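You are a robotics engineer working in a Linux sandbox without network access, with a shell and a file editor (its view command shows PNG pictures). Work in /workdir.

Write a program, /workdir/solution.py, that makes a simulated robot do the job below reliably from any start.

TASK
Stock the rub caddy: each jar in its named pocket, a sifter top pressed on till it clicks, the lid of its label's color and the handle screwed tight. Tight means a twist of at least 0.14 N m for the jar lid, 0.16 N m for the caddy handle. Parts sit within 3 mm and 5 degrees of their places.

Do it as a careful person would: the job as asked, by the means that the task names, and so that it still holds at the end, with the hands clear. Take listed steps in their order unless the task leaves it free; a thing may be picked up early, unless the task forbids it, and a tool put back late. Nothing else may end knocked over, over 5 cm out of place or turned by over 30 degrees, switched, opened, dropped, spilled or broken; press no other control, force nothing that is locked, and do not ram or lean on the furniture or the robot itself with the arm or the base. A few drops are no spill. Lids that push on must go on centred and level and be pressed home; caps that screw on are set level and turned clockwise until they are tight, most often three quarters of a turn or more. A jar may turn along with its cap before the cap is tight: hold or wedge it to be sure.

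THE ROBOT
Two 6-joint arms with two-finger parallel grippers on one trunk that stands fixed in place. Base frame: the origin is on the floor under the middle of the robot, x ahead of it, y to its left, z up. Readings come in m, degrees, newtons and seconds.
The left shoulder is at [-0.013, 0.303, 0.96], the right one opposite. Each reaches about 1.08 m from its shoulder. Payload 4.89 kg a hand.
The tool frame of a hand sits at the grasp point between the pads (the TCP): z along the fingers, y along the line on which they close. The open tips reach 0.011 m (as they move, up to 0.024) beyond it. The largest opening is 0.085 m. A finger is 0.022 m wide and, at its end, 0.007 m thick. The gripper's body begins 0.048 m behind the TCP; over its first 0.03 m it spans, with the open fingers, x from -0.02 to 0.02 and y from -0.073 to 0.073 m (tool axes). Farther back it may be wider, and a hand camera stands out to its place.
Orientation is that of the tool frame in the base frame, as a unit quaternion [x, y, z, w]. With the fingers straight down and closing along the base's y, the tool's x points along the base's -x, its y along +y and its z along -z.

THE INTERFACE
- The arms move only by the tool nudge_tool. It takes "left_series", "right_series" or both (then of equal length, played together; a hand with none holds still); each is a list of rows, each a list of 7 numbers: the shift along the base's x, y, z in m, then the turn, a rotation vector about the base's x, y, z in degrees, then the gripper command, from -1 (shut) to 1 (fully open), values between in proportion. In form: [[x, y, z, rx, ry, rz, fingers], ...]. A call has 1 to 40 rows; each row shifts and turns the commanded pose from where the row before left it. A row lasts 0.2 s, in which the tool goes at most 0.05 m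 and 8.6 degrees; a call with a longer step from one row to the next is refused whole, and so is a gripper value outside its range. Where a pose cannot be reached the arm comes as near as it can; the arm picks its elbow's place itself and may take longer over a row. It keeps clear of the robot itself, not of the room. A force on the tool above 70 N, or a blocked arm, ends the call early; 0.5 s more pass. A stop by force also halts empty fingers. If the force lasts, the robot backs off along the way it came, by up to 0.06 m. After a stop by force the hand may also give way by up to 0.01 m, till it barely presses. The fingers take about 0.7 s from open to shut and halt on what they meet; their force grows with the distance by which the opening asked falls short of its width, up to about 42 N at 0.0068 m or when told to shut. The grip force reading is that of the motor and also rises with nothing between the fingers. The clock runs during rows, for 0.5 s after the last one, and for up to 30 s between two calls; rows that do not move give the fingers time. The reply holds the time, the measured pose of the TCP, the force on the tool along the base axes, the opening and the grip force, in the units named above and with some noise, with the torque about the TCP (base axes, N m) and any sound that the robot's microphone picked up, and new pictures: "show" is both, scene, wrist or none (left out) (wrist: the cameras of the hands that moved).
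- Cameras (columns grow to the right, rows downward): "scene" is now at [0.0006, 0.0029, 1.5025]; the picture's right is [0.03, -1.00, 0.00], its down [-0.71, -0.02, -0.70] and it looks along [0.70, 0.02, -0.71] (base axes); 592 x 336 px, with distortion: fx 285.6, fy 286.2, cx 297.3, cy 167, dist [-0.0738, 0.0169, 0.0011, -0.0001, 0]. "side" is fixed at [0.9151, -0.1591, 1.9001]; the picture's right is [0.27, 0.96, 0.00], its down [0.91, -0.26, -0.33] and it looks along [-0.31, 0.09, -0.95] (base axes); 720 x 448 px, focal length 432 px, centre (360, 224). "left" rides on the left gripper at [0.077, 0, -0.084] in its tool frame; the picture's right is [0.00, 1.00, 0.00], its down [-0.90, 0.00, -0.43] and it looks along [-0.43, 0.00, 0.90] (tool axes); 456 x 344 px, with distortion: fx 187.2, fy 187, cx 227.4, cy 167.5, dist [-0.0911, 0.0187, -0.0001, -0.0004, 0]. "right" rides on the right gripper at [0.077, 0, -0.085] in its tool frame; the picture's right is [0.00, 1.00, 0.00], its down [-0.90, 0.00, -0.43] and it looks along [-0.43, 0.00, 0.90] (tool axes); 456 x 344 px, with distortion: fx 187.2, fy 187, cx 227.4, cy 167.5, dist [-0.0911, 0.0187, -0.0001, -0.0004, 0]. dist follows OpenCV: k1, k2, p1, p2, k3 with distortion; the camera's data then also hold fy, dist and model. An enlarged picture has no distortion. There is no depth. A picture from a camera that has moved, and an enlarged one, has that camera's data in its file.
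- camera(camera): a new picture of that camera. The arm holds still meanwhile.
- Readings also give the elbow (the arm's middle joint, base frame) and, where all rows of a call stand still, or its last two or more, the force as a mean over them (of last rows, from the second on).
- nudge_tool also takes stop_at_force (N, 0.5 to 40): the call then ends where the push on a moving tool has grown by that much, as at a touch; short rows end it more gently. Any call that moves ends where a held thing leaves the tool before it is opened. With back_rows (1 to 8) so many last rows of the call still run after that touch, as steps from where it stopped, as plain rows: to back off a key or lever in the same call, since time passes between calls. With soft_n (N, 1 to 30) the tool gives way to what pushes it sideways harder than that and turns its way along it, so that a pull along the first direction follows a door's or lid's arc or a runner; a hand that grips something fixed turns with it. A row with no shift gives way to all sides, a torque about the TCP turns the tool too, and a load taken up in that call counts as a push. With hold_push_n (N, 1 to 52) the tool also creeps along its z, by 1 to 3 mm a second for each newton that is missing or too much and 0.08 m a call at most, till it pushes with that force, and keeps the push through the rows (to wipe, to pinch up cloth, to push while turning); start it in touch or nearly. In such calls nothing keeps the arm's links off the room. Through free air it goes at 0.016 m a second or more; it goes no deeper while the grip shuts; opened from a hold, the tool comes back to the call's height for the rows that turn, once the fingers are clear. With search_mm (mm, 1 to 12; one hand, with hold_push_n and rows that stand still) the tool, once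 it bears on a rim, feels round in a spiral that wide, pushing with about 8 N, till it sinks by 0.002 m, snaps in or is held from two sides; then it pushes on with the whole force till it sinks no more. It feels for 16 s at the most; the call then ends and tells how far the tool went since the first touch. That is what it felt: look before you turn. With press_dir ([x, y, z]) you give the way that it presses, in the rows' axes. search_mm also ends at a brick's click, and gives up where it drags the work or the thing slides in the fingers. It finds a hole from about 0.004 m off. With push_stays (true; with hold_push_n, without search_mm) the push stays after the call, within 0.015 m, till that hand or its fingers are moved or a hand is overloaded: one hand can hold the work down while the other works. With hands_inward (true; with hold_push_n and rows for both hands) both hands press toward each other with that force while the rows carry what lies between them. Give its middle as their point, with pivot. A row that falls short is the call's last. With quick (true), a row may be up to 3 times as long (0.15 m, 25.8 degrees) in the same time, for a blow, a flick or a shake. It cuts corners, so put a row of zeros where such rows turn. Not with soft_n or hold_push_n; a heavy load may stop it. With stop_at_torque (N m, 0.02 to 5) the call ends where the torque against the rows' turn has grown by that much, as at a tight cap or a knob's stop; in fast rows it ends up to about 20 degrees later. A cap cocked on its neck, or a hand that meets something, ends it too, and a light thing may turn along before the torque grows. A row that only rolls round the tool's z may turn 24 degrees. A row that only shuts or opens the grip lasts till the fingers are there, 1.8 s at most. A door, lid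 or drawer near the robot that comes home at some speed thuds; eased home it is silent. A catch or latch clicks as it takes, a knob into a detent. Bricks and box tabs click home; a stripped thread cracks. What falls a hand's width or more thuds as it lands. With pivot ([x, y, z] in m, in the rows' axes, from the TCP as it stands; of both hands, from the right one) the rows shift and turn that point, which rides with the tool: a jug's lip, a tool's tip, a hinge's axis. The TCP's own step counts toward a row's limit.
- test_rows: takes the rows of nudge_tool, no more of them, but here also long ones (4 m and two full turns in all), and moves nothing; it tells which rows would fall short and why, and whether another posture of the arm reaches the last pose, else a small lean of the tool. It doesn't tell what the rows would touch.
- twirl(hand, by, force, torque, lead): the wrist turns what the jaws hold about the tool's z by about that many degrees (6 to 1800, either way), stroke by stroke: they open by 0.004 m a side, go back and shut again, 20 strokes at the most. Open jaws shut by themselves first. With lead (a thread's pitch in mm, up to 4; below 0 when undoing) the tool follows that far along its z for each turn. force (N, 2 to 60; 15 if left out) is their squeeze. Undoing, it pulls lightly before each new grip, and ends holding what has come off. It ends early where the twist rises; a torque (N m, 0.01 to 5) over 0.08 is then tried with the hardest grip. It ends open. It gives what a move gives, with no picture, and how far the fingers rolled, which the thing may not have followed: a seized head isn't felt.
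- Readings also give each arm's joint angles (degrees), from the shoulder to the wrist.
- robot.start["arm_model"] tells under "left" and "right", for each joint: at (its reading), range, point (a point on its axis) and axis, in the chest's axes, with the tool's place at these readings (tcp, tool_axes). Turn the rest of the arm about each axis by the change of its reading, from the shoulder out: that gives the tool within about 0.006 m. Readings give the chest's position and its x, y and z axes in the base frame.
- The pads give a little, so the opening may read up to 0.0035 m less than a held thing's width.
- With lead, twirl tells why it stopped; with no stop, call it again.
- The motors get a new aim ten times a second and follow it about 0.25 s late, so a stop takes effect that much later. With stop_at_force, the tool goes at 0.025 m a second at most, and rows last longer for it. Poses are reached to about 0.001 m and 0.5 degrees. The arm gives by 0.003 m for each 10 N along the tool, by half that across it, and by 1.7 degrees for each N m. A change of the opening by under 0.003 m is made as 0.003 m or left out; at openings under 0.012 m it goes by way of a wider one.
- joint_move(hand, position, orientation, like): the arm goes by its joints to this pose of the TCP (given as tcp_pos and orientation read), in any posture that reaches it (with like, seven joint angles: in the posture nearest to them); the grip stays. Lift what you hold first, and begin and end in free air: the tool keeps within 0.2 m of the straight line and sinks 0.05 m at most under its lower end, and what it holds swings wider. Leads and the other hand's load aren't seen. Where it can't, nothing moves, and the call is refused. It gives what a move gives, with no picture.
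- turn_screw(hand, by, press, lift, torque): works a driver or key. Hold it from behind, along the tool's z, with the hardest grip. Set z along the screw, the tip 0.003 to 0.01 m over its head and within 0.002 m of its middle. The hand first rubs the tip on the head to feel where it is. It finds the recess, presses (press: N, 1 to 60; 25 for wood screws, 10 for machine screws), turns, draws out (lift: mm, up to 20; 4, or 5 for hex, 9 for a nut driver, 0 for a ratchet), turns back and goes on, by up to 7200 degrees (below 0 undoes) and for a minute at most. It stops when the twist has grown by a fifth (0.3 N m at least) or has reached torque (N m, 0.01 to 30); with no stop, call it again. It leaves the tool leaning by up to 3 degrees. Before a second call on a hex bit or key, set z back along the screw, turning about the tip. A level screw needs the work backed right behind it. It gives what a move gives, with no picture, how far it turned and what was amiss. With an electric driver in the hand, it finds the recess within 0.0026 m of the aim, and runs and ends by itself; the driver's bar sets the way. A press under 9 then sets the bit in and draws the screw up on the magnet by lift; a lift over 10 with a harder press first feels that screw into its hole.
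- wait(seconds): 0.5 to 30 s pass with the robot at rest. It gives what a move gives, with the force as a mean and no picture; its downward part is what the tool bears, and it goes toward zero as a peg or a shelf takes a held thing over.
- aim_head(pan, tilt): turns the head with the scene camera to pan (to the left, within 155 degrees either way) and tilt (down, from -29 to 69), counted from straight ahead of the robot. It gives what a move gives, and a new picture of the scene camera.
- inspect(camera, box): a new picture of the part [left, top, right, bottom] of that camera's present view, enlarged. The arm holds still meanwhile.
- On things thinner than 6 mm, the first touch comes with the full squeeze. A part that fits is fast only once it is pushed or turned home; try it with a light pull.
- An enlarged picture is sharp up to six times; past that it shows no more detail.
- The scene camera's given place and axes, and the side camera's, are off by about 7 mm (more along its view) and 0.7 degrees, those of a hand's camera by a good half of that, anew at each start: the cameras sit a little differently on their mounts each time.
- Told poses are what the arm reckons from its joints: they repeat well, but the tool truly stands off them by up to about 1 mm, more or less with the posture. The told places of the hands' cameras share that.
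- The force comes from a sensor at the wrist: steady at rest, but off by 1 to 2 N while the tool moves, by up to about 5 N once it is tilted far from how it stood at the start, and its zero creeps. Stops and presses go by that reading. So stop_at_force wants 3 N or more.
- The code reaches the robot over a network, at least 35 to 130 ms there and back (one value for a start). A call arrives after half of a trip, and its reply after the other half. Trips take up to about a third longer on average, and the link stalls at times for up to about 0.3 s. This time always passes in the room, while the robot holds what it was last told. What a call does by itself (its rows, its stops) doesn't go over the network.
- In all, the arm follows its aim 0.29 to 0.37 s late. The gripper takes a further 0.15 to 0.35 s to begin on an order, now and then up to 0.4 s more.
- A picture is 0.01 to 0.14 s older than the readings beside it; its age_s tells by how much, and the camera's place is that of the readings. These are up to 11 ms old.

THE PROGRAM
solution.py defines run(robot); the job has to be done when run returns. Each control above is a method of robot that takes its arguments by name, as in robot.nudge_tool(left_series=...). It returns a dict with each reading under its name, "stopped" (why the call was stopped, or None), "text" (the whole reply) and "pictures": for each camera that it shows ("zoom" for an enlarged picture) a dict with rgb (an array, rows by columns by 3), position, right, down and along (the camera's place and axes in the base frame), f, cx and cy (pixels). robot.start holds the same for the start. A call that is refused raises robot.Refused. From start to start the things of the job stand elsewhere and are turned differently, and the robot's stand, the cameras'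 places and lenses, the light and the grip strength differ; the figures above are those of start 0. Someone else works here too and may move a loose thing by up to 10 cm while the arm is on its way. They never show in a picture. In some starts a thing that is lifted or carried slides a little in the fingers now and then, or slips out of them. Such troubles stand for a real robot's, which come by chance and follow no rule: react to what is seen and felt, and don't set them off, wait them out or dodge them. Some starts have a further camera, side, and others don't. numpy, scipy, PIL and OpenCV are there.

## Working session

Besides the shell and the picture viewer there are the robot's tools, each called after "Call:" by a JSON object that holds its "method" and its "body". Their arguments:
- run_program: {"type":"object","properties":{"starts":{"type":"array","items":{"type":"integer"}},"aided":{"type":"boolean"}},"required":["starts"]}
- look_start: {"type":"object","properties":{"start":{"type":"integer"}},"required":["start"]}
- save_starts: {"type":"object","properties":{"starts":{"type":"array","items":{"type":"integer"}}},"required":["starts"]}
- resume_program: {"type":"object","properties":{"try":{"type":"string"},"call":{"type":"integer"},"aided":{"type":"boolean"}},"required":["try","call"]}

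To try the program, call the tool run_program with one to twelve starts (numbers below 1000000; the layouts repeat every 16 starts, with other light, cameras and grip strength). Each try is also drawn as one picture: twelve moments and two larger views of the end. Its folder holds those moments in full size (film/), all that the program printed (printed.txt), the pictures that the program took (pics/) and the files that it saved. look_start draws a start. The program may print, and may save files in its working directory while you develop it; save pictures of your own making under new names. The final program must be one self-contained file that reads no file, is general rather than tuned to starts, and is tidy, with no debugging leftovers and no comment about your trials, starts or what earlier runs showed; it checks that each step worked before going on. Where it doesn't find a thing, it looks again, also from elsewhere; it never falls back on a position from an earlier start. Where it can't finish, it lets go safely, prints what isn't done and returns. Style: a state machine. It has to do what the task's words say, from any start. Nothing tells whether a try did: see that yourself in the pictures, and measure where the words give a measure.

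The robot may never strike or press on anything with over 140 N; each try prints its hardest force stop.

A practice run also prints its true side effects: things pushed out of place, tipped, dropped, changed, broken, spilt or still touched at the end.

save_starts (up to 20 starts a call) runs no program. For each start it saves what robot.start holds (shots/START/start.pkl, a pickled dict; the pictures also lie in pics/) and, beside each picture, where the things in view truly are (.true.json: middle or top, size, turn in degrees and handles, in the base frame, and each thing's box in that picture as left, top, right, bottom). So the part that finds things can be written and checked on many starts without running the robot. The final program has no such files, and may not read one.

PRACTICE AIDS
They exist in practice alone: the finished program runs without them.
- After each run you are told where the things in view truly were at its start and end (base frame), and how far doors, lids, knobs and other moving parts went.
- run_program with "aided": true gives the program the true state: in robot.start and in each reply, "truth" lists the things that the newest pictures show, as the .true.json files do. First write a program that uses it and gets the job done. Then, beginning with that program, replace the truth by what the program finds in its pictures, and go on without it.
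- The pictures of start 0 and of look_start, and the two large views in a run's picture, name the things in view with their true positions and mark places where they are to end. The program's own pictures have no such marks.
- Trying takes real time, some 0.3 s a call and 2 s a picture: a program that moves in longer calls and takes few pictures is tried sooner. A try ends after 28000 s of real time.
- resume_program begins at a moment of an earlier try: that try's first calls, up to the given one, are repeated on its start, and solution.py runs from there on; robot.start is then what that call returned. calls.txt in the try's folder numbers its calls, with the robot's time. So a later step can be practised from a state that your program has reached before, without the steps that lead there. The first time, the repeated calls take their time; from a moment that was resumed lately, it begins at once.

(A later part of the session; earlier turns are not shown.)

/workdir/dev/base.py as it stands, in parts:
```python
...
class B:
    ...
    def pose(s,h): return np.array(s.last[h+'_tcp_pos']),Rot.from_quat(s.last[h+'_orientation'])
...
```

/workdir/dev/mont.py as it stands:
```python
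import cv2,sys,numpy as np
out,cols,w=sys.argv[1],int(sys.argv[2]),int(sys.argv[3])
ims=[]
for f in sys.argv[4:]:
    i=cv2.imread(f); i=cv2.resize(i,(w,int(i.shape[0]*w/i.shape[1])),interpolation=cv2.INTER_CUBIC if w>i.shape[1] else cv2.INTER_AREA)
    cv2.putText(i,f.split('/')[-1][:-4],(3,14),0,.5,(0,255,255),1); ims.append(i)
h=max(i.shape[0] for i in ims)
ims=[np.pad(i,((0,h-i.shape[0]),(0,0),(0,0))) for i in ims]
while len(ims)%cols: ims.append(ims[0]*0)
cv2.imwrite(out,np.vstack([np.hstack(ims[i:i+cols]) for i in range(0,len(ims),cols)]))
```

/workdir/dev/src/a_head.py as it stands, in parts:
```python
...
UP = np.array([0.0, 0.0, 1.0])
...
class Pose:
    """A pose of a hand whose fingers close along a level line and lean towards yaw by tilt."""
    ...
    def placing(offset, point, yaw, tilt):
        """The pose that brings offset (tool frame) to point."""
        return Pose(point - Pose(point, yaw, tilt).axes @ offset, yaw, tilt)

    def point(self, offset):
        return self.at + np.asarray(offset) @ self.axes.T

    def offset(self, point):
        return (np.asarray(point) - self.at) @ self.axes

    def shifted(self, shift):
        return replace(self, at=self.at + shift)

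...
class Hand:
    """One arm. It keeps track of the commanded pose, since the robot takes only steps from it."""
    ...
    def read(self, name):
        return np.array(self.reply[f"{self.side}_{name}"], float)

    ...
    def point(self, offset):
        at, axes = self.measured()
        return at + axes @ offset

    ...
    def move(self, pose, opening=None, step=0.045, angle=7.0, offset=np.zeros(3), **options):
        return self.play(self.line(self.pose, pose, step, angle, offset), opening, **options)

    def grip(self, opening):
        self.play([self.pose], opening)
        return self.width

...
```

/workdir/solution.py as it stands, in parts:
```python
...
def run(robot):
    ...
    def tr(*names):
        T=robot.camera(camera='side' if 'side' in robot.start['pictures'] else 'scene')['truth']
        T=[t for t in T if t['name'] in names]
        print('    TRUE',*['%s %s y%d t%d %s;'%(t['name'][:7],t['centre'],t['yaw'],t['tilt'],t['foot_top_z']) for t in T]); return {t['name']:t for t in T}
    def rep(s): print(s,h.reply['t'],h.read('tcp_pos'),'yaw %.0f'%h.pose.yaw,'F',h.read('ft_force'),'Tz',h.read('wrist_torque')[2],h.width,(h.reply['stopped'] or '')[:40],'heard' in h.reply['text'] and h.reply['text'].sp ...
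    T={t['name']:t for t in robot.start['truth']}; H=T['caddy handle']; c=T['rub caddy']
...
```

Call:
{"method": "run_program", "body": {"starts": [10,12,13], "aided": true}}

```text
start 10: the program ran to its end; ended at 184 s after 83 calls; force stops 0; side effects: none; picture: runs/013_start10/film.png
truly, at the start (base frame, m): rub caddy middle [0.871, -0.09, 0.935], turned -84.0 degrees; beef rub jar middle [0.799, -0.393, 0.958], turned -60.0 degrees; pork rub jar middle [0.896, 0.146, 0.958], turned 75.0 degrees; chicken rub jar middle [0.744, -0.318, 0.958], turned 82.0 degrees; lamb rub jar middle [0.64, 0.155, 0.958], turned 49.0 degrees; sifter top middle [0.74, 0.103, 0.914], turned -132.0 degrees; jar lid middle [0.625, -0.089, 0.92], turned -85.0 degrees; sifter top middle [0.755, -0.041, 0.914], turned 32.0 degrees; jar lid middle [0.812, 0.156, 0.92], turned 71.0 degrees; sifter top middle [0.599, -0.307, 0.914], turned -53.0 degrees; jar lid middle [0.62, -0.189, 0.92], turned 105.0 degrees; sifter top middle [0.761, -0.192, 0.914], turned -86.0 degrees; jar lid middle [0.75, -0.106, 0.92], turned 95.0 degrees; caddy handle middle [0.648, -0.427, 0.925], turned 112.0 degrees
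truly, at the end (base frame, m): rub caddy middle [0.871, -0.09, 0.935], turned -84.0 degrees; beef rub jar middle [0.799, -0.393, 0.958], turned -60.0 degrees; pork rub jar middle [0.896, 0.146, 0.958], turned 75.0 degrees; chicken rub jar middle [0.744, -0.318, 0.958], turned 82.0 degrees; lamb rub jar middle [0.64, 0.155, 0.958], turned 49.0 degrees; sifter top middle [0.74, 0.103, 0.914], turned -132.0 degrees; jar lid middle [0.625, -0.089, 0.92], turned -85.0 degrees; sifter top middle [0.755, -0.041, 0.914], turned 32.0 degrees; jar lid middle [0.812, 0.156, 0.92], turned 71.0 degrees; sifter top middle [0.599, -0.307, 0.914], turned -53.0 degrees; jar lid middle [0.62, -0.189, 0.92], turned 105.0 degrees; sifter top middle [0.761, -0.192, 0.914], turned -86.0 degrees; jar lid middle [0.75, -0.106, 0.92], turned 95.0 degrees; caddy handle middle [0.94, -0.118, 0.979], turned 140.0 degrees; bowl of soapy water middle [1.06, -0.13, 0.944], turned 0.0 degrees; cutlery drawer middle [0.806, 0.05, 0.758], slid to 0.0 (shut 0.0, open 0.425)
truly, parts that move: head of the pepper mill turns from 0 (shut) to 3600 (open) degrees: 0 at the start, 0 to 0 on the way, 0 at the end; corner drawer slides from 0 (shut) to 425 (open) mm: 0 at the start, 0 to 0 on the way, 0 at the end; cutlery drawer slides from 0 (shut) to 425 (open) mm: 0 at the start, 0 to 0 on the way, 0 at the end
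.4] Tz 0.03 0.0  False
    TRUE rub cad [0.871, -0.09, 0.935] y-84 t0 [0.91, 0.96]; caddy h [0.94, -0.118, 0.979] y140 t74 [0.945, 1.012];
open 89.2 [ 0.8719 -0.086   1.0609] yaw -23 F [-2.1  0.5  0.4] Tz 0.02 0.04  False
stroke 98.3 [ 0.8707 -0.0852  1.0548] yaw -23 F [-2.3  0.4  0.3] Tz 0.03 0.0  False
    TRUE rub cad [0.871, -0.09, 0.935] y-84 t0 [0.91, 0.96]; caddy h [0.94, -0.118, 0.979] y140 t74 [0.945, 1.012];
open 100.0 [ 0.8704 -0.086   1.0555] yaw -23 F [-2.2  0.5  0.8] Tz 0.03 0.04  False
stroke 109.4 [ 0.8716 -0.0862  1.0501] yaw -23 F [-2.   0.2  0.5] Tz 0.04 0.0  False
    TRUE rub cad [0.871, -0.09, 0.935] y-84 t0 [0.91, 0.96]; caddy h [0.94, -0.118, 0.979] y140 t74 [0.945, 1.012];
open 111.2 [ 0.8714 -0.0862  1.0501] yaw -23 F [-1.9  0.5  0.5] Tz 0.01 0.04  False
stroke 120.9 [ 0.8707 -0.0861  1.0447] yaw -23 F [-2.1  0.5  0.3] Tz 0.03 0.0  False
    TRUE rub cad [0.871, -0.09, 0.935] y-84 t0 [0.91, 0.96]; caddy h [0.94, -0.118, 0.979] y140 t74 [0.945, 1.012];
open 122.6 [ 0.8706 -0.0859  1.0446] yaw -23 F [-2.2  0.4  0.5] Tz 0.05 0.04  False
stroke 131.9 [ 0.8704 -0.0867  1.0388] yaw -23 F [-1.9  0.4  0.1] Tz 0.01 0.0  False
    TRUE rub cad [0.871, -0.09, 0.935] y-84 t0 [0.91, 0.96]; caddy h [0.94, -0.118, 0.979] y140 t74 [0.945, 1.012];
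open 133.8 [ 0.8703 -0.0866  1.0389] yaw -23 F [-1.8  0.4  0.2] Tz 0.01 0.04  False
stroke 142.9 [ 0.87   -0.0859  1.0337] yaw -23 F [-1.9  0.4  0.3] Tz 0.02 0.0  False
    TRUE rub cad [0.871, -0.09, 0.935] y-84 t0 [0.91, 0.96]; caddy h [0.94, -0.118, 0.979] y140 t74 [0.945, 1.012];
open 144.7 [ 0.8701 -0.0859  1.033 ] yaw -23 F [-1.8  0.4  0.5] Tz 0.02 0.04  False
stroke 154.1 [ 0.8702 -0.0859  1.028 ] yaw -23 F [-2.   0.4  0.2] Tz 0.03 0.0  False
    TRUE rub cad [0.871, -0.09, 0.935] y-84 t0 [0.91, 0.96]; caddy h [0.94, -0.118, 0.979] y140 t74 [0.945, 1.012];
open 155.8 [ 0.8702 -0.0861  1.0281] yaw -23 F [-1.8  0.3  0.2] Tz 0.06 0.04  False
stroke 165.2 [ 0.8707 -0.0872  1.0225] yaw -23 F [-1.9  0.7  0.5] Tz 0.0 0.0  False
    TRUE rub cad [0.871, -0.09, 0.935] y-84 t0 [0.91, 0.96]; caddy h [0.94, -0.118, 0.979] y140 t74 [0.945, 1.012];
open 166.9 [ 0.8707 -0.0871  1.0223] yaw -23 F [-1.8  0.5  0.6] Tz 0.01 0.04  False
stroke 176.2 [ 0.87   -0.0863  1.0168] yaw -23 F [-2.2  0.8  0.6] Tz 0.01 0.0  False
    TRUE rub cad [0.871, -0.09, 0.935] y-84 t0 [0.91, 0.96]; caddy h [0.94, -0.118, 0.979] y140 t74 [0.945, 1.012];
open 178.0 [ 0.8699 -0.0864  1.0167] yaw -23 F [-2.2  0.7  0.6] Tz 0.02 0.04  False

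start 12: the program ran to its end; ended at 35 s after 22 calls; force stops 0; side effects: none; picture: runs/013_start12/film.png
truly, at the start (base frame, m): rub caddy middle [0.921, -0.149, 0.935], turned 89.0 degrees; beef rub jar middle [0.783, -0.509, 0.958], turned -96.0 degrees; pork rub jar middle [0.786, -0.114, 0.958], turned -142.0 degrees; chicken rub jar middle [0.67, -0.238, 0.958], turned -164.0 degrees; lamb rub jar middle [0.74, 0.098, 0.958], turned -163.0 degrees; sifter top middle [0.769, -0.2, 0.914], turned 34.0 degrees; jar lid middle [0.599, -0.172, 0.92], turned 97.0 degrees; sifter top middle [0.709, -0.139, 0.914], turned 8.0 degrees; jar lid middle [0.622, 0.009, 0.92], turned 11.0 degrees; sifter top middle [0.843, -0.379, 0.914], turned 77.0 degrees; jar lid middle [0.792, -0.273, 0.92], turned -74.0 degrees; sifter top middle [0.809, 0.015, 0.914], turned 173.0 degrees; jar lid middle [0.607, -0.063, 0.92], turned -111.0 degrees; caddy handle middle [0.677, -0.411, 0.925], turned 118.0 degrees
truly, at the end (base frame, m): rub caddy middle [0.921, -0.149, 0.935], turned 89.0 degrees; beef rub jar middle [0.783, -0.511, 0.958], turned -98.0 degrees; pork rub jar middle [0.786, -0.114, 0.958], turned -142.0 degrees; chicken rub jar middle [0.67, -0.238, 0.958], turned -164.0 degrees; lamb rub jar middle [0.74, 0.098, 0.958], turned -163.0 degrees; sifter top middle [0.769, -0.2, 0.914], turned 34.0 degrees; jar lid middle [0.599, -0.172, 0.92], turned 97.0 degrees; sifter top middle [0.709, -0.139, 0.914], turned 8.0 degrees; jar lid middle [0.622, 0.009, 0.92], turned 11.0 degrees; sifter top middle [0.843, -0.379, 0.914], turned 77.0 degrees; jar lid middle [0.792, -0.273, 0.92], turned -74.0 degrees; sifter top middle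 [0.809, 0.015, 0.914], turned 173.0 degrees; jar lid middle [0.607, -0.063, 0.92], turned -111.0 degrees; caddy handle middle [0.671, -0.414, 0.925], turned -153.0 degrees; bowl of soapy water middle [1.06, -0.18, 0.944], turned 0.0 degrees; mild mustard bottle middle [1.11, 0.14, 1.002], turned -95.0 degrees
truly, parts that move: corner drawer slides from 0 (shut) to 425 (open) mm: 0 at the start, 0 to 0 on the way, 0 at the end
Posture(slack=0.12194096886337724, heading=-25.40546317696049, roll=27.7012351780598, links=array([[ 0.76641629, -0.57916757,  1.06528999],
       [ 0.78633428, -0.61662787,  1.10771639],
       [ 0.7158977 , -0.58317389,  1.17032247],
       [ 0.68715328, -0.64369462,  1.17032247],
       [ 0.65840885, -0.70421534,  1.17032247],
       [ 0.60724014, -0.67991267,  1.18608897],
       [ 0.55607142, -0.65561   ,  1.20185548]]))
down 10.5 [ 0.7063 -0.4654  0.9624] yaw -62 F [2.8 0.4 0.7] Tz 0.2 0.0505 stopped in row 4 (right hand): the force False
shut 12.1 [ 0.7062 -0.4661  0.964 ] yaw -62 F [2.9 0.1 3.8] Tz 0.18 0.0  False
    TRUE caddy h [0.671, -0.414, 0.925] y-153 t90 [0.904, 0.946];
above 20.5 [ 0.8957 -0.1834  1.1228] yaw 63 F [ 2.8 -1.8  0.1] Tz 0.18 0.0  False
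    TRUE rub cad [0.921, -0.149, 0.935] y89 t0 [0.91, 0.96]; caddy h [0.671, -0.414, 0.925] y-153 t90 [0.904, 0.945];
err [0.24300107 0.26512217]
(0.004, 0) 28.1 [ 0.9892 -0.0787  1.1136] yaw 62 F [ 2.9 -2.   0.5] Tz 0.22 0.0  False
    TRUE caddy h [0.671, -0.414, 0.925] y-153 t90 [0.904, 0.945];
stroke 29.2 [ 0.9893 -0.0782  1.1088] yaw 59 F [ 4.2 -2.7 -1.3] Tz 0.35 0.0 stopped in row 3 (right hand): the torqu False
    TRUE rub cad [0.921, -0.149, 0.935] y89 t0 [0.91, 0.96]; caddy h [0.671, -0.414, 0.925] y-153 t90 [0.904, 0.945];
  more 30.4 [ 0.9869 -0.0753  1.1122] yaw 56 F [ 2.8 -1.8  0.7] Tz 0.2 0.0  False
  more 31.2 [ 0.9854 -0.0738  1.1116] yaw 53 F [ 3.9 -2.4  0. ] Tz 0.29 0.0  False
  more 32.1 [ 0.9832 -0.0723  1.1117] yaw 50 F [ 3.1 -1.4  0.1] Tz 0.19 0.0  False
    TRUE rub cad [0.921, -0.149, 0.935] y89 t0 [0.91, 0.96]; caddy h [0.671, -0.414, 0.925] y-153 t90 [0.904, 0.945];
open 33.9 [ 0.9831 -0.0722  1.1122] yaw 50 F [ 2.9 -1.7 -0.1] Tz 0.19 0.04  False

start 13: the program ran to its end; ended at 34 s after 21 calls; force stops 0; side effects: none; picture: runs/013_start13/film.png
truly, at the start (base frame, m): rub caddy middle [0.87, -0.172, 0.935], turned -81.0 degrees; beef rub jar middle [0.795, -0.463, 0.958], turned 49.0 degrees; pork rub jar middle [0.75, 0.055, 0.958], turned 54.0 degrees; chicken rub jar middle [0.718, -0.525, 0.958], turned -77.0 degrees; lamb rub jar middle [0.607, 0.086, 0.958], turned -106.0 degrees; sifter top middle [0.701, -0.055, 0.914], turned -117.0 degrees; jar lid middle [0.69, -0.215, 0.92], turned 178.0 degrees; sifter top middle [0.938, 0.071, 0.914], turned -8.0 degrees; jar lid middle [0.618, -0.011, 0.92], turned 138.0 degrees; sifter top middle [0.742, -0.365, 0.914], turned -31.0 degrees; jar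 lid middle [0.583, -0.315, 0.92], turned -130.0 degrees; sifter top middle [0.702, -0.141, 0.914], turned 52.0 degrees; jar lid middle [0.596, -0.089, 0.92], turned -30.0 degrees; caddy handle middle [0.68, -0.357, 0.925], turned 97.0 degrees
truly, at the end (base frame, m): rub caddy middle [0.87, -0.172, 0.935], turned -81.0 degrees; beef rub jar middle [0.795, -0.463, 0.958], turned 49.0 degrees; pork rub jar middle [0.75, 0.055, 0.958], turned 54.0 degrees; chicken rub jar middle [0.718, -0.525, 0.958], turned -77.0 degrees; lamb rub jar middle [0.607, 0.086, 0.958], turned -106.0 degrees; sifter top middle [0.701, -0.055, 0.914], turned -117.0 degrees; jar lid middle [0.69, -0.215, 0.92], turned 178.0 degrees; sifter top middle [0.938, 0.071, 0.914], turned -8.0 degrees; jar lid middle [0.618, -0.011, 0.92], turned 138.0 degrees; sifter top middle [0.742, -0.365, 0.914], turned -31.0 degrees; jar lid middle [0.583, -0.315, 0.92], turned -130.0 degrees; sifter top middle [0.702, -0.141, 0.914], turned 52.0 degrees; jar lid middle [0.596, -0.089, 0.92], turned -30.0 degrees; caddy handle middle [0.68, -0.357, 0.925], turned 97.0 degrees; bowl of soapy water middle [1.06, -0.18, 0.944], turned 0.0 degrees; mild mustard bottle middle [1.11, 0.14, 1.002], turned -95.0 degrees
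truly, parts that move: corner drawer slides from 0 (shut) to 425 (open) mm: 0 at the start, 0 to 0 on the way, 0 at the end; head of the pepper mill turns from 0 (shut) to 3600 (open) degrees: 0 at the start, 0 to 0 on the way, 0 at the end
Posture(slack=0.21577025921192317, heading=-26.078748461661284, roll=47.349753472926274, links=array([[ 0.70321143, -0.54604189,  1.06528999],
       [ 0.7083819 , -0.58815205,  1.10771639],
       [ 0.6295413 , -0.5495647 ,  1.15562438],
       [ 0.6000877 , -0.60974347,  1.15562438],
       [ 0.57063409, -0.66992225,  1.15562438],
       [ 0.52308627, -0.64665067,  1.18121888],
       [ 0.47553844, -0.6233791 ,  1.20681338]]))
down 9.9 [ 0.6873 -0.4192  0.985 ] yaw -83 F [3.3 2.4 0. ] Tz 0.41 0.0504 stopped in row 2 (right hand): the force False
shut 11.3 [ 0.6872 -0.4192  0.9855] yaw -83 F [2.8 2.8 1.4] Tz 0.39 0.0  False
    TRUE caddy h [0.68, -0.357, 0.925] y97 t90 [0.91, 0.94];
above 20.3 [ 0.85   -0.2213  1.1243] yaw 62 F [ 3.4  0.5 -1.8] Tz 0.34 0.0  False
    TRUE rub cad [0.87, -0.172, 0.935] y-81 t0 [0.91, 0.96]; caddy h [0.68, -0.357, 0.925] y97 t90 [0.91, 0.94];
err [0.19691382 0.18609504]
(0.004, 0) 27.7 [ 0.9937 -0.0853  1.1083] yaw 61 F [ 3.8  0.9 -1.7] Tz 0.34 0.0  False
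    TRUE caddy h [0.68, -0.357, 0.925] y97 t90 [0.91, 0.94];
stroke 28.6 [ 0.9938 -0.0858  1.1035] yaw 60 F [ 4.3 -0.5 -3. ] Tz 0.45 0.0 stopped in row 2 (right hand): the torqu False
    TRUE rub cad [0.87, -0.172, 0.935] y-81 t0 [0.91, 0.96]; caddy h [0.68, -0.357, 0.925] y97 t90 [0.91, 0.94];
  more 29.6 [ 0.9913 -0.0823  1.1068] yaw 57 F [ 3.5  0.9 -1.2] Tz 0.3 0.0  False
  more 30.7 [ 0.9887 -0.0801  1.1068] yaw 54 F [ 3.2  0.9 -1.6] Tz 0.29 0.0  False
  more 31.5 [ 0.9871 -0.0784  1.1067] yaw 51 F [ 3.4  0.3 -1.3] Tz 0.3 0.0  False
    TRUE rub cad [0.87, -0.172, 0.935] y-81 t0 [0.91, 0.96]; caddy h [0.68, -0.357, 0.925] y97 t90 [0.91, 0.94];
open 33.0 [ 0.9871 -0.0781  1.1067] yaw 51 F [ 3.4  0.6 -1.2] Tz 0.28 0.04  False
```

```bash
cd /workdir; ls runs; for d in $(ls -d runs/* | tail -3); do echo $d; cut -c1-170 $d/printed.txt | head -60; done | head -120
```

```text
002_start1
003_start0
004_start0
005_start8
006_start8
008_start0
009_start0
010_start0
011_start0
012_start0
013_start10
013_start12
013_start13
runs/013_start10
Posture(slack=0.16319756504112426, heading=-29.132507593206327, roll=29.67886536561976, links=array([[ 0.71934816, -0.60359288,  1.06528999],
       [ 0.73524137, -0.64292996,  1.10771639],
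       [ 0.6663192 , -0.60451714,  1.16915083],
       [ 0.63370152, -0.66304138,  1.16915083],
       [ 0.60108384, -0.72156563,  1.16915083],
       [ 0.55280761, -0.69465954,  1.1892234 ],
       [ 0.50453138, -0.66775344,  1.20929596]]))
down 11.3 [ 0.6715 -0.4849  0.9371] yaw -68 F [ 1.1 -2.9  3.6] Tz 0.03 0.0499  False
shut 13.6 [ 0.6715 -0.4849  0.9371] yaw -68 F [ 1.2 -2.5  3.5] Tz 0.06 0.0299  False
    TRUE caddy h [0.648, -0.427, 1.025] y-166 t90 [1.01, 1.04];
above 23.3 [ 0.8731 -0.1002  1.1232] yaw 67 F [-0.7 -2.2  3.7] Tz 0.04 0.0299  False
    TRUE rub cad [0.871, -0.09, 0.935] y-84 t0 [0.91, 0.96]; caddy h [0.877, -0.089, 1.061] y-113 t0 [0.994, 1.127];
err [ 0.00096165 -0.0002683 ]
(0.004, 0) 27.6 [ 0.8778 -0.1006  1.0886] yaw 67 F [-0.8 -2.4  6.8] Tz 0.04 0.0299  False
    TRUE caddy h [0.882, -0.089, 1.026] y-113 t0 [0.96, 1.093];
stroke 32.0 [ 0.8712 -0.0857  1.0889] yaw -23 F [-1.9 -0.6  3.4] Tz 0.03 0.0299  False
    TRUE rub cad [0.871, -0.09, 0.935] y-84 t0 [0.91, 0.96]; caddy h [0.882, -0.09, 1.026] y158 t0 [0.96, 1.093];
open 33.5 [ 0.8725 -0.0856  1.0876] yaw -23 F [-2.1  0.3  0.1] Tz 0.05 0.0405  False
stroke 43.2 [ 0.8716 -0.0858  1.0821] yaw -23 F [-2.2  0.   0.4] Tz 0.06 0.0  False
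    TRUE rub cad [0.871, -0.09, 0.935] y-84 t0 [0.91, 0.96]; caddy h [0.94, -0.118, 0.979] y140 t74 [0.945, 1.012];
open 44.9 [ 0.8719 -0.0854  1.0824] yaw -23 F [-2.2  0.1  0.4] Tz 0.06 0.04  False
stroke 54.2 [ 0.8718 -0.0858  1.0764] yaw -23 F [-2.2  0.2  0.7] Tz 0.06 0.0  False
    TRUE rub cad [0.871, -0.09, 0.935] y-84 t0 [0.91, 0.96]; caddy h [0.94, -0.118, 0.979] y140 t74 [0.945, 1.012];
open 56.0 [ 0.8717 -0.0858  1.0763] yaw -23 F [-2.1  0.5  0.8] Tz 0.03 0.04  False
stroke 65.2 [ 0.8716 -0.0859  1.0719] yaw -23 F [-2.   0.4  0.3] Tz 0.01 0.0  False
    TRUE rub cad [0.871, -0.09, 0.935] y-84 t0 [0.91, 0.96]; caddy h [0.94, -0.118, 0.979] y140 t74 [0.945, 1.012];
open 67.0 [ 0.8716 -0.0861  1.0719] yaw -23 F [-2.3  0.5  0.1] Tz 0.01 0.04  False
stroke 76.3 [ 0.8713 -0.0853  1.0666] yaw -23 F [-2.2  0.4  0.6] Tz 0.03 0.0  False
    TRUE rub cad [0.871, -0.09, 0.935] y-84 t0 [0.91, 0.96]; caddy h [0.94, -0.118, 0.979] y140 t74 [0.945, 1.012];
open 78.1 [ 0.8714 -0.0852  1.0665] yaw -23 F [-2.1  0.4  0.5] Tz 0.04 0.04  False
stroke 87.4 [ 0.8719 -0.0859  1.0608] yaw -23 F [-2.   0.4  0.4] Tz 0.03 0.0  False
    TRUE rub cad [0.871, -0.09, 0.935] y-84 t0 [0.91, 0.96]; caddy h [0.94, -0.118, 0.979] y140 t74 [0.945, 1.012];
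open 89.2 [ 0.8719 -0.086   1.0609] yaw -23 F [-2.1  0.5  0.4] Tz 0.02 0.04  False
stroke 98.3 [ 0.8707 -0.0852  1.0548] yaw -23 F [-2.3  0.4  0.3] Tz 0.03 0.0  False
    TRUE rub cad [0.871, -0.09, 0.935] y-84 t0 [0.91, 0.96]; caddy h [0.94, -0.118, 0.979] y140 t74 [0.945, 1.012];
open 100.0 [ 0.8704 -0.086   1.0555] yaw -23 F [-2.2  0.5  0.8] Tz 0.03 0.04  False
stroke 109.4 [ 0.8716 -0.0862  1.0501] yaw -23 F [-2.   0.2  0.5] Tz 0.04 0.0  False
    TRUE rub cad [0.871, -0.09, 0.935] y-84 t0 [0.91, 0.96]; caddy h [0.94, -0.118, 0.979] y140 t74 [0.945, 1.012];
open 111.2 [ 0.8714 -0.0862  1.0501] yaw -23 F [-1.9  0.5  0.5] Tz 0.01 0.04  False
stroke 120.9 [ 0.8707 -0.0861  1.0447] yaw -23 F [-2.1  0.5  0.3] Tz 0.03 0.0  False
    TRUE rub cad [0.871, -0.09, 0.935] y-84 t0 [0.91, 0.96]; caddy h [0.94, -0.118, 0.979] y140 t74 [0.945, 1.012];
open 122.6 [ 0.8706 -0.0859  1.0446] yaw -23 F [-2.2  0.4  0.5] Tz 0.05 0.04  False
stroke 131.9 [ 0.8704 -0.0867  1.0388] yaw -23 F [-1.9  0.4  0.1] Tz 0.01 0.0  False
    TRUE rub cad [0.871, -0.09, 0.935] y-84 t0 [0.91, 0.96]; caddy h [0.94, -0.118, 0.979] y140 t74 [0.945, 1.012];
open 133.8 [ 0.8703 -0.0866  1.0389] yaw -23 F [-1.8  0.4  0.2] Tz 0.01 0.04  False
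stroke 142.9 [ 0.87   -0.0859  1.0337] yaw -23 F [-1.9  0.4  0.3] Tz 0.02 0.0  False
    TRUE rub cad [0.871, -0.09, 0.935] y-84 t0 [0.91, 0.96]; caddy h [0.94, -0.118, 0.979] y140 t74 [0.945, 1.012];
open 144.7 [ 0.8701 -0.0859  1.033 ] yaw -23 F [-1.8  0.4  0.5] Tz 0.02 0.04  False
stroke 154.1 [ 0.8702 -0.0859  1.028 ] yaw -23 F [-2.   0.4  0.2] Tz 0.03 0.0  False
    TRUE rub cad [0.871, -0.09, 0.935] y-84 t0 [0.91, 0.96]; caddy h [0.94, -0.118, 0.979] y140 t74 [0.945, 1.012];
open 155.8 [ 0.8702 -0.0861  1.0281] yaw -23 F [-1.8  0.3  0.2] Tz 0.06 0.04  False
stroke 165.2 [ 0.8707 -0.0872  1.0225] yaw -23 F [-1.9  0.7  0.5] Tz 0.0 0.0  False
    TRUE rub cad [0.871, -0.09, 0.935] y-84 t0 [0.91, 0.96]; caddy h [0.94, -0.118, 0.979] y140 t74 [0.945, 1.012];
open 166.9 [ 0.8707 -0.0871  1.0223] yaw -23 F [-1.8  0.5  0.6] Tz 0.01 0.04  False
stroke 176.2 [ 0.87   -0.0863  1.0168] yaw -23 F [-2.2  0.8  0.6] Tz 0.01 0.0  False
    TRUE rub cad [0.871, -0.09, 0.935] y-84 t0 [0.91, 0.96]; caddy h [0.94, -0.118, 0.979] y140 t74 [0.945, 1.012];
open 178.0 [ 0.8699 -0.0864  1.0167] yaw -23 F [-2.2  0.7  0.6] Tz 0.02 0.04  False
runs/013_start12
Posture(slack=0.12194096886337724, heading=-25.40546317696049, roll=27.7012351780598, links=array([[ 0.76641629, -0.57916757,  1.06528999],
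       [ 0.78633428, -0.61662787,  1.10771639],
       [ 0.7158977 , -0.58317389,  1.17032247],
       [ 0.68715328, -0.64369462,  1.17032247],
       [ 0.65840885, -0.70421534,  1.17032247],
       [ 0.60724014, -0.67991267,  1.18608897],
       [ 0.55607142, -0.65561   ,  1.20185548]]))
down 10.5 [ 0.7063 -0.4654  0.9624] yaw -62 F [2.8 0.4 0.7] Tz 0.2 0.0505 stopped in row 4 (right hand): the force False
shut 12.1 [ 0.7062 -0.4661  0.964 ] yaw -62 F [2.9 0.1 3.8] Tz 0.18 0.0  False
    TRUE caddy h [0.671, -0.414, 0.925] y-153 t90 [0.904, 0.946];
above 20.5 [ 0.8957 -0.1834  1.1228] yaw 63 F [ 2.8 -1.8  0.1] Tz 0.18 0.0  False
    TRUE rub cad [0.921, -0.149, 0.935] y89 t0 [0.91, 0.96]; caddy h [0.671, -0.414, 0.925] y-153 t90 [0.904, 0.945];
err [0.24300107 0.26512217]
(0.004, 0) 28.1 [ 0.9892 -0.0787  1.1136] yaw 62 F [ 2.9 -2.   0.5] Tz 0.22 0.0  False
    TRUE caddy h [0.671, -0.414, 0.925] y-153 t90 [0.904, 0.945];
stroke 29.2 [ 0.9893 -0.0782  1.1088] yaw 59 F [ 4.2 -2.7 -1.3] Tz 0.35 0.0 stopped in row 3 (right hand): the torqu False
    TRUE rub cad [0.921, -0.149, 0.935] y89 t0 [0.91, 0.96]; caddy h [0.671, -0.414, 0.925] y-153 t90 [0.904, 0.945];
  more 30.4 [ 0.9869 -0.0753  1.1122] yaw 56 F [ 2.8 -1.8  0.7] Tz 0.2 0.0  False
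  more 31.2 [ 0.9854 -0.0738  1.1116] yaw 53 F [ 3.9 -2.4  0. ] Tz 0.29 0.0  False
  more 32.1 [ 0.9832 -0.0723  1.1117] yaw 50 F [ 3.1 -1.4  0.1] Tz 0.19 0.0  False
    TRUE rub cad [0.921, -0.149, 0.935] y89 t0 [0.91, 0.96]; caddy h [0.671, -0.414, 0.925] y-153 t90 [0.904, 0.945];
open 33.9 [ 0.9831 -0.0722  1.1122] yaw 50 F [ 2.9 -1.7 -0.1] Tz 0.19 0.04  False
runs/013_start13
Posture(slack=0.21577025921192317, heading=-26.078748461661284, roll=47.349753472926274, links=array([[ 0.70321143, -0.54604189,  1.06528999],
       [ 0.7083819 , -0.58815205,  1.10771639],
       [ 0.6295413 , -0.5495647 ,  1.15562438],
       [ 0.6000877 , -0.60974347,  1.15562438],
       [ 0.57063409, -0.66992225,  1.15562438],
       [ 0.52308627, -0.64665067,  1.18121888],
       [ 0.47553844, -0.6233791 ,  1.20681338]]))
down 9.9 [ 0.6873 -0.4192  0.985 ] yaw -83 F [3.3 2.4 0. ] Tz 0.41 0.0504 stopped in row 2 (right hand): the force False
shut 11.3 [ 0.6872 -0.4192  0.9855] yaw -83 F [2.8 2.8 1.4] Tz 0.39 0.0  False
    TRUE caddy h [0.68, -0.357, 0.925] y97 t90 [0.91, 0.94];
above 20.3 [ 0.85   -0.2213  1.1243] yaw 62 F [ 3.4  0.5 -1.8] Tz 0.34 0.0  False
    TRUE rub cad [0.87, -0.172, 0.935] y-81 t0 [0.91, 0.96]; caddy h [0.68, -0.357, 0.925] y97 t90 [0.91, 0.94];
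err [0.19691382 0.18609504]
(0.004, 0) 27.7 [ 0.9937 -0.0853  1.1083] yaw 61 F [ 3.8  0.9 -1.7] Tz 0.34 0.0  False
    TRUE caddy h [0.68, -0.357, 0.925] y97 t90 [0.91, 0.94];
stroke 28.6 [ 0.9938 -0.0858  1.1035] yaw 60 F [ 4.3 -0.5 -3. ] Tz 0.45 0.0 stopped in row 2 (right hand): the torqu False
    TRUE rub cad [0.87, -0.172, 0.935] y-81 t0 [0.91, 0.96]; caddy h [0.68, -0.357, 0.925] y97 t90 [0.91, 0.94];
  more 29.6 [ 0.9913 -0.0823  1.1068] yaw 57 F [ 3.5  0.9 -1.2] Tz 0.3 0.0  False
  more 30.7 [ 0.9887 -0.0801  1.1068] yaw 54 F [ 3.2  0.9 -1.6] Tz 0.29 0.0  False
  more 31.5 [ 0.9871 -0.0784  1.1067] yaw 51 F [ 3.4  0.3 -1.3] Tz 0.3 0.0  False
    TRUE rub cad [0.87, -0.172, 0.935] y-81 t0 [0.91, 0.96]; caddy h [0.68, -0.357, 0.925] y97 t90 [0.91, 0.94];
open 33.0 [ 0.9871 -0.0781  1.1067] yaw 51 F [ 3.4  0.6 -1.2] Tz 0.28 0.04  False
```

```bash
cd /workdir && head -16 runs/013_start10/calls.txt; cat > dev/e2.py <<'E'
def run(robot):
    h=Hand(robot,'right'); h.opening=0
    def tr(*names):
        T=robot.camera(camera='side' if 'side' in robot.start['pictures'] else 'scene')['truth']
        T=[t for t in T if t['name'] in names]
        print('    TRUE',*['%s %s y%d t%d %s;'%(t['name'][:7],t['centre'],t['yaw'],t['tilt'],t['foot_top_z']) for t in T]); return {t['name']:t for t in T}
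    def rep(s): print(s,h.reply['t'],h.read('tcp_pos'),'yaw %.0f'%h.pose.yaw,'F',h.read('ft_force'),'Tz',h.read('wrist_torque')[2],h.width,(h.reply['stopped'] or '')[:40],'heard' in h.reply['text'] and h.reply['text'].split('heard')[1][:20])
    q=h.pose.offset([.877,-.089,.994]); S=np.array([.878,-.0893,.974]); y=y0=67.
    for off in [(0,0)]:
        P=S+[off[0],off[1],0]
        h.move(Pose.placing(q,P+.004*UP,y,45.),step=.01)
        h.move(Pose.placing(q,P-.02*UP,y,45.),step=.002,stop_at_force=4); rep(str(off)); T=tr('caddy handle')
    for s in range(14):
        A=h.pose.point(q); z=A[2]
        ok=h.move(Pose.placing(q,A,y0-90,45.),angle=5,offset=q,hold_push_n=4,press_dir=[0,0,-1],stop_at_torque=.15); rep('stroke'); tr('caddy handle','rub caddy')
        if not ok:
            for i in range(6):
                h.move(Pose.placing(q,h.pose.point(q),h.pose.yaw-3,45.),offset=q); rep('  more')
                if h.read('wrist_torque')[2]>.45: break
            tr('caddy handle','rub caddy')
        A=h.pose.point(q)
        h.grip(.04); rep('open')
        if not ok: break
        h.move(Pose.placing(q,A,y0,45.),offset=q); h.grip(0)
        if h.width<.02: break
    h.move(h.pose.shifted(.05*UP),show='wrist')
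E
cat dev/src/a_head.py dev/e2.py > solution.py; python dev/mont.py view/m.png 3 600 runs/013_start10/pics/0{03,04,05,06,07,08,09,10,11,12}_{right,zoom}.png 2>/dev/null; ls runs/013_start10/pics | grep -v json | head -20
```

```text
1 3.4 s nudge_tool
2 7.8 s nudge_tool
3 11.3 s nudge_tool
4 13.6 s nudge_tool
5 15.6 s nudge_tool
6 15.7 s camera
7 23.3 s nudge_tool
8 23.3 s camera
9 23.4 s inspect
10 24.6 s nudge_tool
11 27.6 s nudge_tool
12 27.7 s camera
13 32.0 s nudge_tool
14 32.1 s camera
15 33.5 s nudge_tool
16 36.9 s nudge_tool
000_left.png
000_right.png
000_scene.png
000_side.png
002_right.png
007_right.png
008_side.png
009_right.png
011_side.png
012_zoom.png
015_side.png
018_side.png
024_side.png
031_side.png
038_side.png
045_side.png
052_side.png
059_side.png
065_side.png
072_side.png
```

Call:
{"method": "resume_program", "body": {"try": "013_start10", "call": 9, "aided": true}}

```text
start 10: the program ran to its end; ended at 188 s after 74 calls; force stops 0; side effects: rub handle is still touched; picture: runs/014_start10/film.png
truly, at the start (base frame, m): rub caddy middle [0.871, -0.09, 0.935], turned -84.0 degrees; beef rub jar middle [0.799, -0.393, 0.958], turned -60.0 degrees; pork rub jar middle [0.896, 0.146, 0.958], turned 75.0 degrees; chicken rub jar middle [0.744, -0.318, 0.958], turned 82.0 degrees; lamb rub jar middle [0.64, 0.155, 0.958], turned 49.0 degrees; sifter top middle [0.74, 0.103, 0.914], turned -132.0 degrees; jar lid middle [0.625, -0.089, 0.92], turned -85.0 degrees; sifter top middle [0.755, -0.041, 0.914], turned 32.0 degrees; jar lid middle [0.812, 0.156, 0.92], turned 71.0 degrees; sifter top middle [0.599, -0.307, 0.914], turned -53.0 degrees; jar lid middle [0.62, -0.189, 0.92], turned 105.0 degrees;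 sifter top middle [0.761, -0.192, 0.914], turned -86.0 degrees; jar lid middle [0.75, -0.106, 0.92], turned 95.0 degrees; caddy handle middle [0.648, -0.427, 0.925], turned 112.0 degrees
truly, at the end (base frame, m): rub caddy middle [0.873, -0.092, 0.984], turned -85.0 degrees; beef rub jar middle [0.799, -0.393, 0.958], turned -60.0 degrees; pork rub jar middle [0.896, 0.146, 0.958], turned 75.0 degrees; chicken rub jar middle [0.744, -0.318, 0.958], turned 82.0 degrees; lamb rub jar middle [0.64, 0.155, 0.958], turned 49.0 degrees; sifter top middle [0.74, 0.103, 0.914], turned -132.0 degrees; jar lid middle [0.625, -0.089, 0.92], turned -85.0 degrees; sifter top middle [0.755, -0.041, 0.914], turned 32.0 degrees; jar lid middle [0.812, 0.156, 0.92], turned 71.0 degrees; sifter top middle [0.599, -0.307, 0.914], turned -53.0 degrees; jar lid middle [0.62, -0.189, 0.92], turned 105.0 degrees; sifter top middle [0.761, -0.192, 0.914], turned -86.0 degrees; jar lid middle [0.75, -0.106, 0.92], turned 95.0 degrees; caddy handle middle [0.88, -0.091, 1.063], turned 68.0 degrees; bowl of soapy water middle [1.06, -0.13, 0.944], turned 0.0 degrees; cutlery drawer middle [0.806, 0.05, 0.758], slid to 0.0 (shut 0.0, open 0.425)
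truly, parts that move: head of the pepper mill turns from 0 (shut) to 3600 (open) degrees: 0 at the start, 0 to 0 on the way, 0 at the end; corner drawer slides from 0 (shut) to 425 (open) mm: 0 at the start, 0 to 0 on the way, 0 at the end; cutlery drawer slides from 0 (shut) to 425 (open) mm: 0 at the start, 0 to 0 on the way, 0 at the end
b cad [0.87, -0.09, 0.935] y-85 t0 [0.91, 0.96]; caddy h [0.877, -0.089, 1.016] y68 t0 [0.949, 1.082];
open 90.1 [ 0.8668 -0.0849  1.0759] yaw -23 F [-2.4  0.4  0.5] Tz 0.03 0.0405  False
stroke 99.5 [ 0.8664 -0.0849  1.075 ] yaw -23 F [ 1.  -2.   3.2] Tz 0.08 0.0297  False
    TRUE rub cad [0.87, -0.09, 0.935] y-85 t0 [0.91, 0.96]; caddy h [0.877, -0.089, 1.016] y-22 t0 [0.949, 1.082];
open 101.8 [ 0.8666 -0.0849  1.075 ] yaw -23 F [-2.1  0.1  0.2] Tz 0.05 0.0405  False
stroke 111.4 [ 0.8667 -0.085   1.0732] yaw -23 F [-1.4 -2.3  3.4] Tz 0.06 0.0297  False
    TRUE rub cad [0.87, -0.09, 0.935] y-85 t0 [0.91, 0.96]; caddy h [0.877, -0.089, 1.015] y-112 t0 [0.949, 1.082];
open 113.6 [ 0.8669 -0.0841  1.0712] yaw -23 F [-2.5  0.3  0.5] Tz 0.05 0.0405  False
stroke 123.1 [ 0.8667 -0.085   1.0745] yaw -23 F [ 1.  -1.6  2.6] Tz 0.07 0.0297  False
    TRUE rub cad [0.871, -0.09, 0.935] y-85 t0 [0.91, 0.96]; caddy h [0.877, -0.089, 1.015] y159 t0 [0.949, 1.082];
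open 124.8 [ 0.8667 -0.0849  1.0744] yaw -23 F [-2.   0.1  0.2] Tz 0.06 0.0405  False
stroke 134.3 [ 0.8668 -0.0851  1.0734] yaw -23 F [ 1.6 -1.6  4.2] Tz 0.06 0.0297  False
    TRUE rub cad [0.87, -0.09, 0.935] y-85 t0 [0.91, 0.96]; caddy h [0.877, -0.089, 1.015] y69 t0 [0.948, 1.081];
open 136.6 [ 0.8667 -0.085   1.0734] yaw -23 F [-2.   0.1  0.4] Tz 0.07 0.0405  False
stroke 146.3 [ 0.8667 -0.0853  1.0723] yaw -23 F [-0.7 -1.9  3.9] Tz 0.06 0.0297  False
    TRUE rub cad [0.87, -0.09, 0.935] y-85 t0 [0.91, 0.96]; caddy h [0.877, -0.09, 1.014] y-22 t0 [0.948, 1.081];
open 148.4 [ 0.8667 -0.0853  1.0722] yaw -23 F [-2.4  0.   0.2] Tz 0.08 0.0405  False
stroke 157.8 [ 0.8667 -0.0856  1.0708] yaw -23 F [ 0.4 -1.9  3.1] Tz 0.05 0.0297  False
    TRUE rub cad [0.87, -0.091, 0.935] y-85 t0 [0.91, 0.96]; caddy h [0.877, -0.09, 1.014] y-112 t0 [0.948, 1.081];
open 159.9 [ 0.8656 -0.0846  1.0688] yaw -23 F [-1.7  0.5  0.4] Tz 0.0 0.0405  False
stroke 169.2 [ 0.8676 -0.0866  1.0721] yaw -23 F [ 0.9 -1.4  2.5] Tz 0.07 0.0297  False
    TRUE rub cad [0.872, -0.092, 0.935] y-85 t0 [0.91, 0.96]; caddy h [0.878, -0.091, 1.014] y158 t0 [0.947, 1.08];
open 171.1 [ 0.8676 -0.0866  1.0706] yaw -23 F [-2.   0.2  0.3] Tz 0.05 0.0405  False
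stroke 180.4 [ 0.8677 -0.0866  1.0723] yaw -23 F [-0.5 -2.   3. ] Tz 0.07 0.0297  False
    TRUE rub cad [0.872, -0.092, 0.935] y-85 t0 [0.91, 0.96]; caddy h [0.879, -0.091, 1.013] y68 t0 [0.947, 1.08];
open 181.9 [ 0.8675 -0.0865  1.071 ] yaw -23 F [-2.1  0.4  0.3] Tz 0.03 0.0405  False
```

```bash
cd /workdir && cut -c1-170 runs/014_start10/printed.txt | head -50;  python dev/mont.py view/m.png 4 456 runs/013_start10/pics/{002_right,007_right,009_right,012_zoom}.png
```

```text
(0, 0) 28.0 [ 0.8739 -0.1009  1.0841] yaw 67 F [-0.9 -2.3  3.7] Tz 0.02 0.0299  False
    TRUE caddy h [0.878, -0.09, 1.022] y-113 t0 [0.955, 1.088];
stroke 32.5 [ 0.8668 -0.0855  1.08  ] yaw -23 F [-1.4  0.6  3.6] Tz 0.11 0.0299  False
    TRUE rub cad [0.871, -0.09, 0.935] y-84 t0 [0.91, 0.96]; caddy h [0.878, -0.09, 1.018] y158 t0 [0.951, 1.084];
open 34.4 [ 0.8669 -0.0856  1.0785] yaw -23 F [-2.2  0.7  0.6] Tz 0.02 0.0405  False
stroke 43.5 [ 0.8666 -0.0858  1.0797] yaw -23 F [ 1.  -1.5  3.2] Tz 0.09 0.0299  False
    TRUE rub cad [0.871, -0.091, 0.935] y-84 t0 [0.91, 0.96]; caddy h [0.877, -0.09, 1.017] y68 t0 [0.951, 1.084];
open 45.8 [ 0.8669 -0.0858  1.0797] yaw -23 F [-2.   0.4  0.5] Tz 0.04 0.0405  False
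stroke 55.2 [ 0.8671 -0.0853  1.0785] yaw -23 F [-1.2 -1.7  2.8] Tz 0.05 0.0299  False
    TRUE rub cad [0.87, -0.09, 0.935] y-84 t0 [0.91, 0.96]; caddy h [0.877, -0.09, 1.017] y-22 t0 [0.95, 1.083];
open 56.6 [ 0.8669 -0.0844  1.0761] yaw -23 F [-2.2  0.4  0.7] Tz 0.03 0.0405  False
stroke 65.8 [ 0.8667 -0.0852  1.0791] yaw -23 F [ 0.5 -2.1  2.5] Tz 0.08 0.0299  False
    TRUE rub cad [0.869, -0.09, 0.935] y-85 t0 [0.91, 0.96]; caddy h [0.876, -0.089, 1.017] y-112 t0 [0.95, 1.083];
open 67.7 [ 0.8667 -0.0851  1.0792] yaw -23 F [-2.2  0.2  0.2] Tz 0.05 0.0405  False
stroke 76.8 [ 0.8666 -0.0855  1.0778] yaw -23 F [ 0.9 -2.3  2.3] Tz 0.09 0.0299  False
    TRUE rub cad [0.87, -0.09, 0.935] y-85 t0 [0.91, 0.96]; caddy h [0.877, -0.089, 1.016] y158 t0 [0.95, 1.083];
open 78.7 [ 0.8667 -0.0854  1.0778] yaw -23 F [-2.2  0.  -0.1] Tz 0.08 0.0405  False
stroke 87.8 [ 0.8668 -0.0849  1.0758] yaw -23 F [-1.9 -2.8  3. ] Tz 0.05 0.0297  False
    TRUE rub cad [0.87, -0.09, 0.935] y-85 t0 [0.91, 0.96]; caddy h [0.877, -0.089, 1.016] y68 t0 [0.949, 1.082];
open 90.1 [ 0.8668 -0.0849  1.0759] yaw -23 F [-2.4  0.4  0.5] Tz 0.03 0.0405  False
stroke 99.5 [ 0.8664 -0.0849  1.075 ] yaw -23 F [ 1.  -2.   3.2] Tz 0.08 0.0297  False
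    TRUE rub cad [0.87, -0.09, 0.935] y-85 t0 [0.91, 0.96]; caddy h [0.877, -0.089, 1.016] y-22 t0 [0.949, 1.082];
open 101.8 [ 0.8666 -0.0849  1.075 ] yaw -23 F [-2.1  0.1  0.2] Tz 0.05 0.0405  False
stroke 111.4 [ 0.8667 -0.085   1.0732] yaw -23 F [-1.4 -2.3  3.4] Tz 0.06 0.0297  False
    TRUE rub cad [0.87, -0.09, 0.935] y-85 t0 [0.91, 0.96]; caddy h [0.877, -0.089, 1.015] y-112 t0 [0.949, 1.082];
open 113.6 [ 0.8669 -0.0841  1.0712] yaw -23 F [-2.5  0.3  0.5] Tz 0.05 0.0405  False
stroke 123.1 [ 0.8667 -0.085   1.0745] yaw -23 F [ 1.  -1.6  2.6] Tz 0.07 0.0297  False
    TRUE rub cad [0.871, -0.09, 0.935] y-85 t0 [0.91, 0.96]; caddy h [0.877, -0.089, 1.015] y159 t0 [0.949, 1.082];
open 124.8 [ 0.8667 -0.0849  1.0744] yaw -23 F [-2.   0.1  0.2] Tz 0.06 0.0405  False
stroke 134.3 [ 0.8668 -0.0851  1.0734] yaw -23 F [ 1.6 -1.6  4.2] Tz 0.06 0.0297  False
    TRUE rub cad [0.87, -0.09, 0.935] y-85 t0 [0.91, 0.96]; caddy h [0.877, -0.089, 1.015] y69 t0 [0.948, 1.081];
open 136.6 [ 0.8667 -0.085   1.0734] yaw -23 F [-2.   0.1  0.4] Tz 0.07 0.0405  False
stroke 146.3 [ 0.8667 -0.0853  1.0723] yaw -23 F [-0.7 -1.9  3.9] Tz 0.06 0.0297  False
    TRUE rub cad [0.87, -0.09, 0.935] y-85 t0 [0.91, 0.96]; caddy h [0.877, -0.09, 1.014] y-22 t0 [0.948, 1.081];
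open 148.4 [ 0.8667 -0.0853  1.0722] yaw -23 F [-2.4  0.   0.2] Tz 0.08 0.0405  False
stroke 157.8 [ 0.8667 -0.0856  1.0708] yaw -23 F [ 0.4 -1.9  3.1] Tz 0.05 0.0297  False
    TRUE rub cad [0.87, -0.091, 0.935] y-85 t0 [0.91, 0.96]; caddy h [0.877, -0.09, 1.014] y-112 t0 [0.948, 1.081];
open 159.9 [ 0.8656 -0.0846  1.0688] yaw -23 F [-1.7  0.5  0.4] Tz 0.0 0.0405  False
stroke 169.2 [ 0.8676 -0.0866  1.0721] yaw -23 F [ 0.9 -1.4  2.5] Tz 0.07 0.0297  False
    TRUE rub cad [0.872, -0.092, 0.935] y-85 t0 [0.91, 0.96]; caddy h [0.878, -0.091, 1.014] y158 t0 [0.947, 1.08];
open 171.1 [ 0.8676 -0.0866  1.0706] yaw -23 F [-2.   0.2  0.3] Tz 0.05 0.0405  False
stroke 180.4 [ 0.8677 -0.0866  1.0723] yaw -23 F [-0.5 -2.   3. ] Tz 0.07 0.0297  False
    TRUE rub cad [0.872, -0.092, 0.935] y-85 t0 [0.91, 0.96]; caddy h [0.879, -0.091, 1.013] y68 t0 [0.947, 1.08];
open 181.9 [ 0.8675 -0.0865  1.071 ] yaw -23 F [-2.1  0.4  0.3] Tz 0.03 0.0405  False
```

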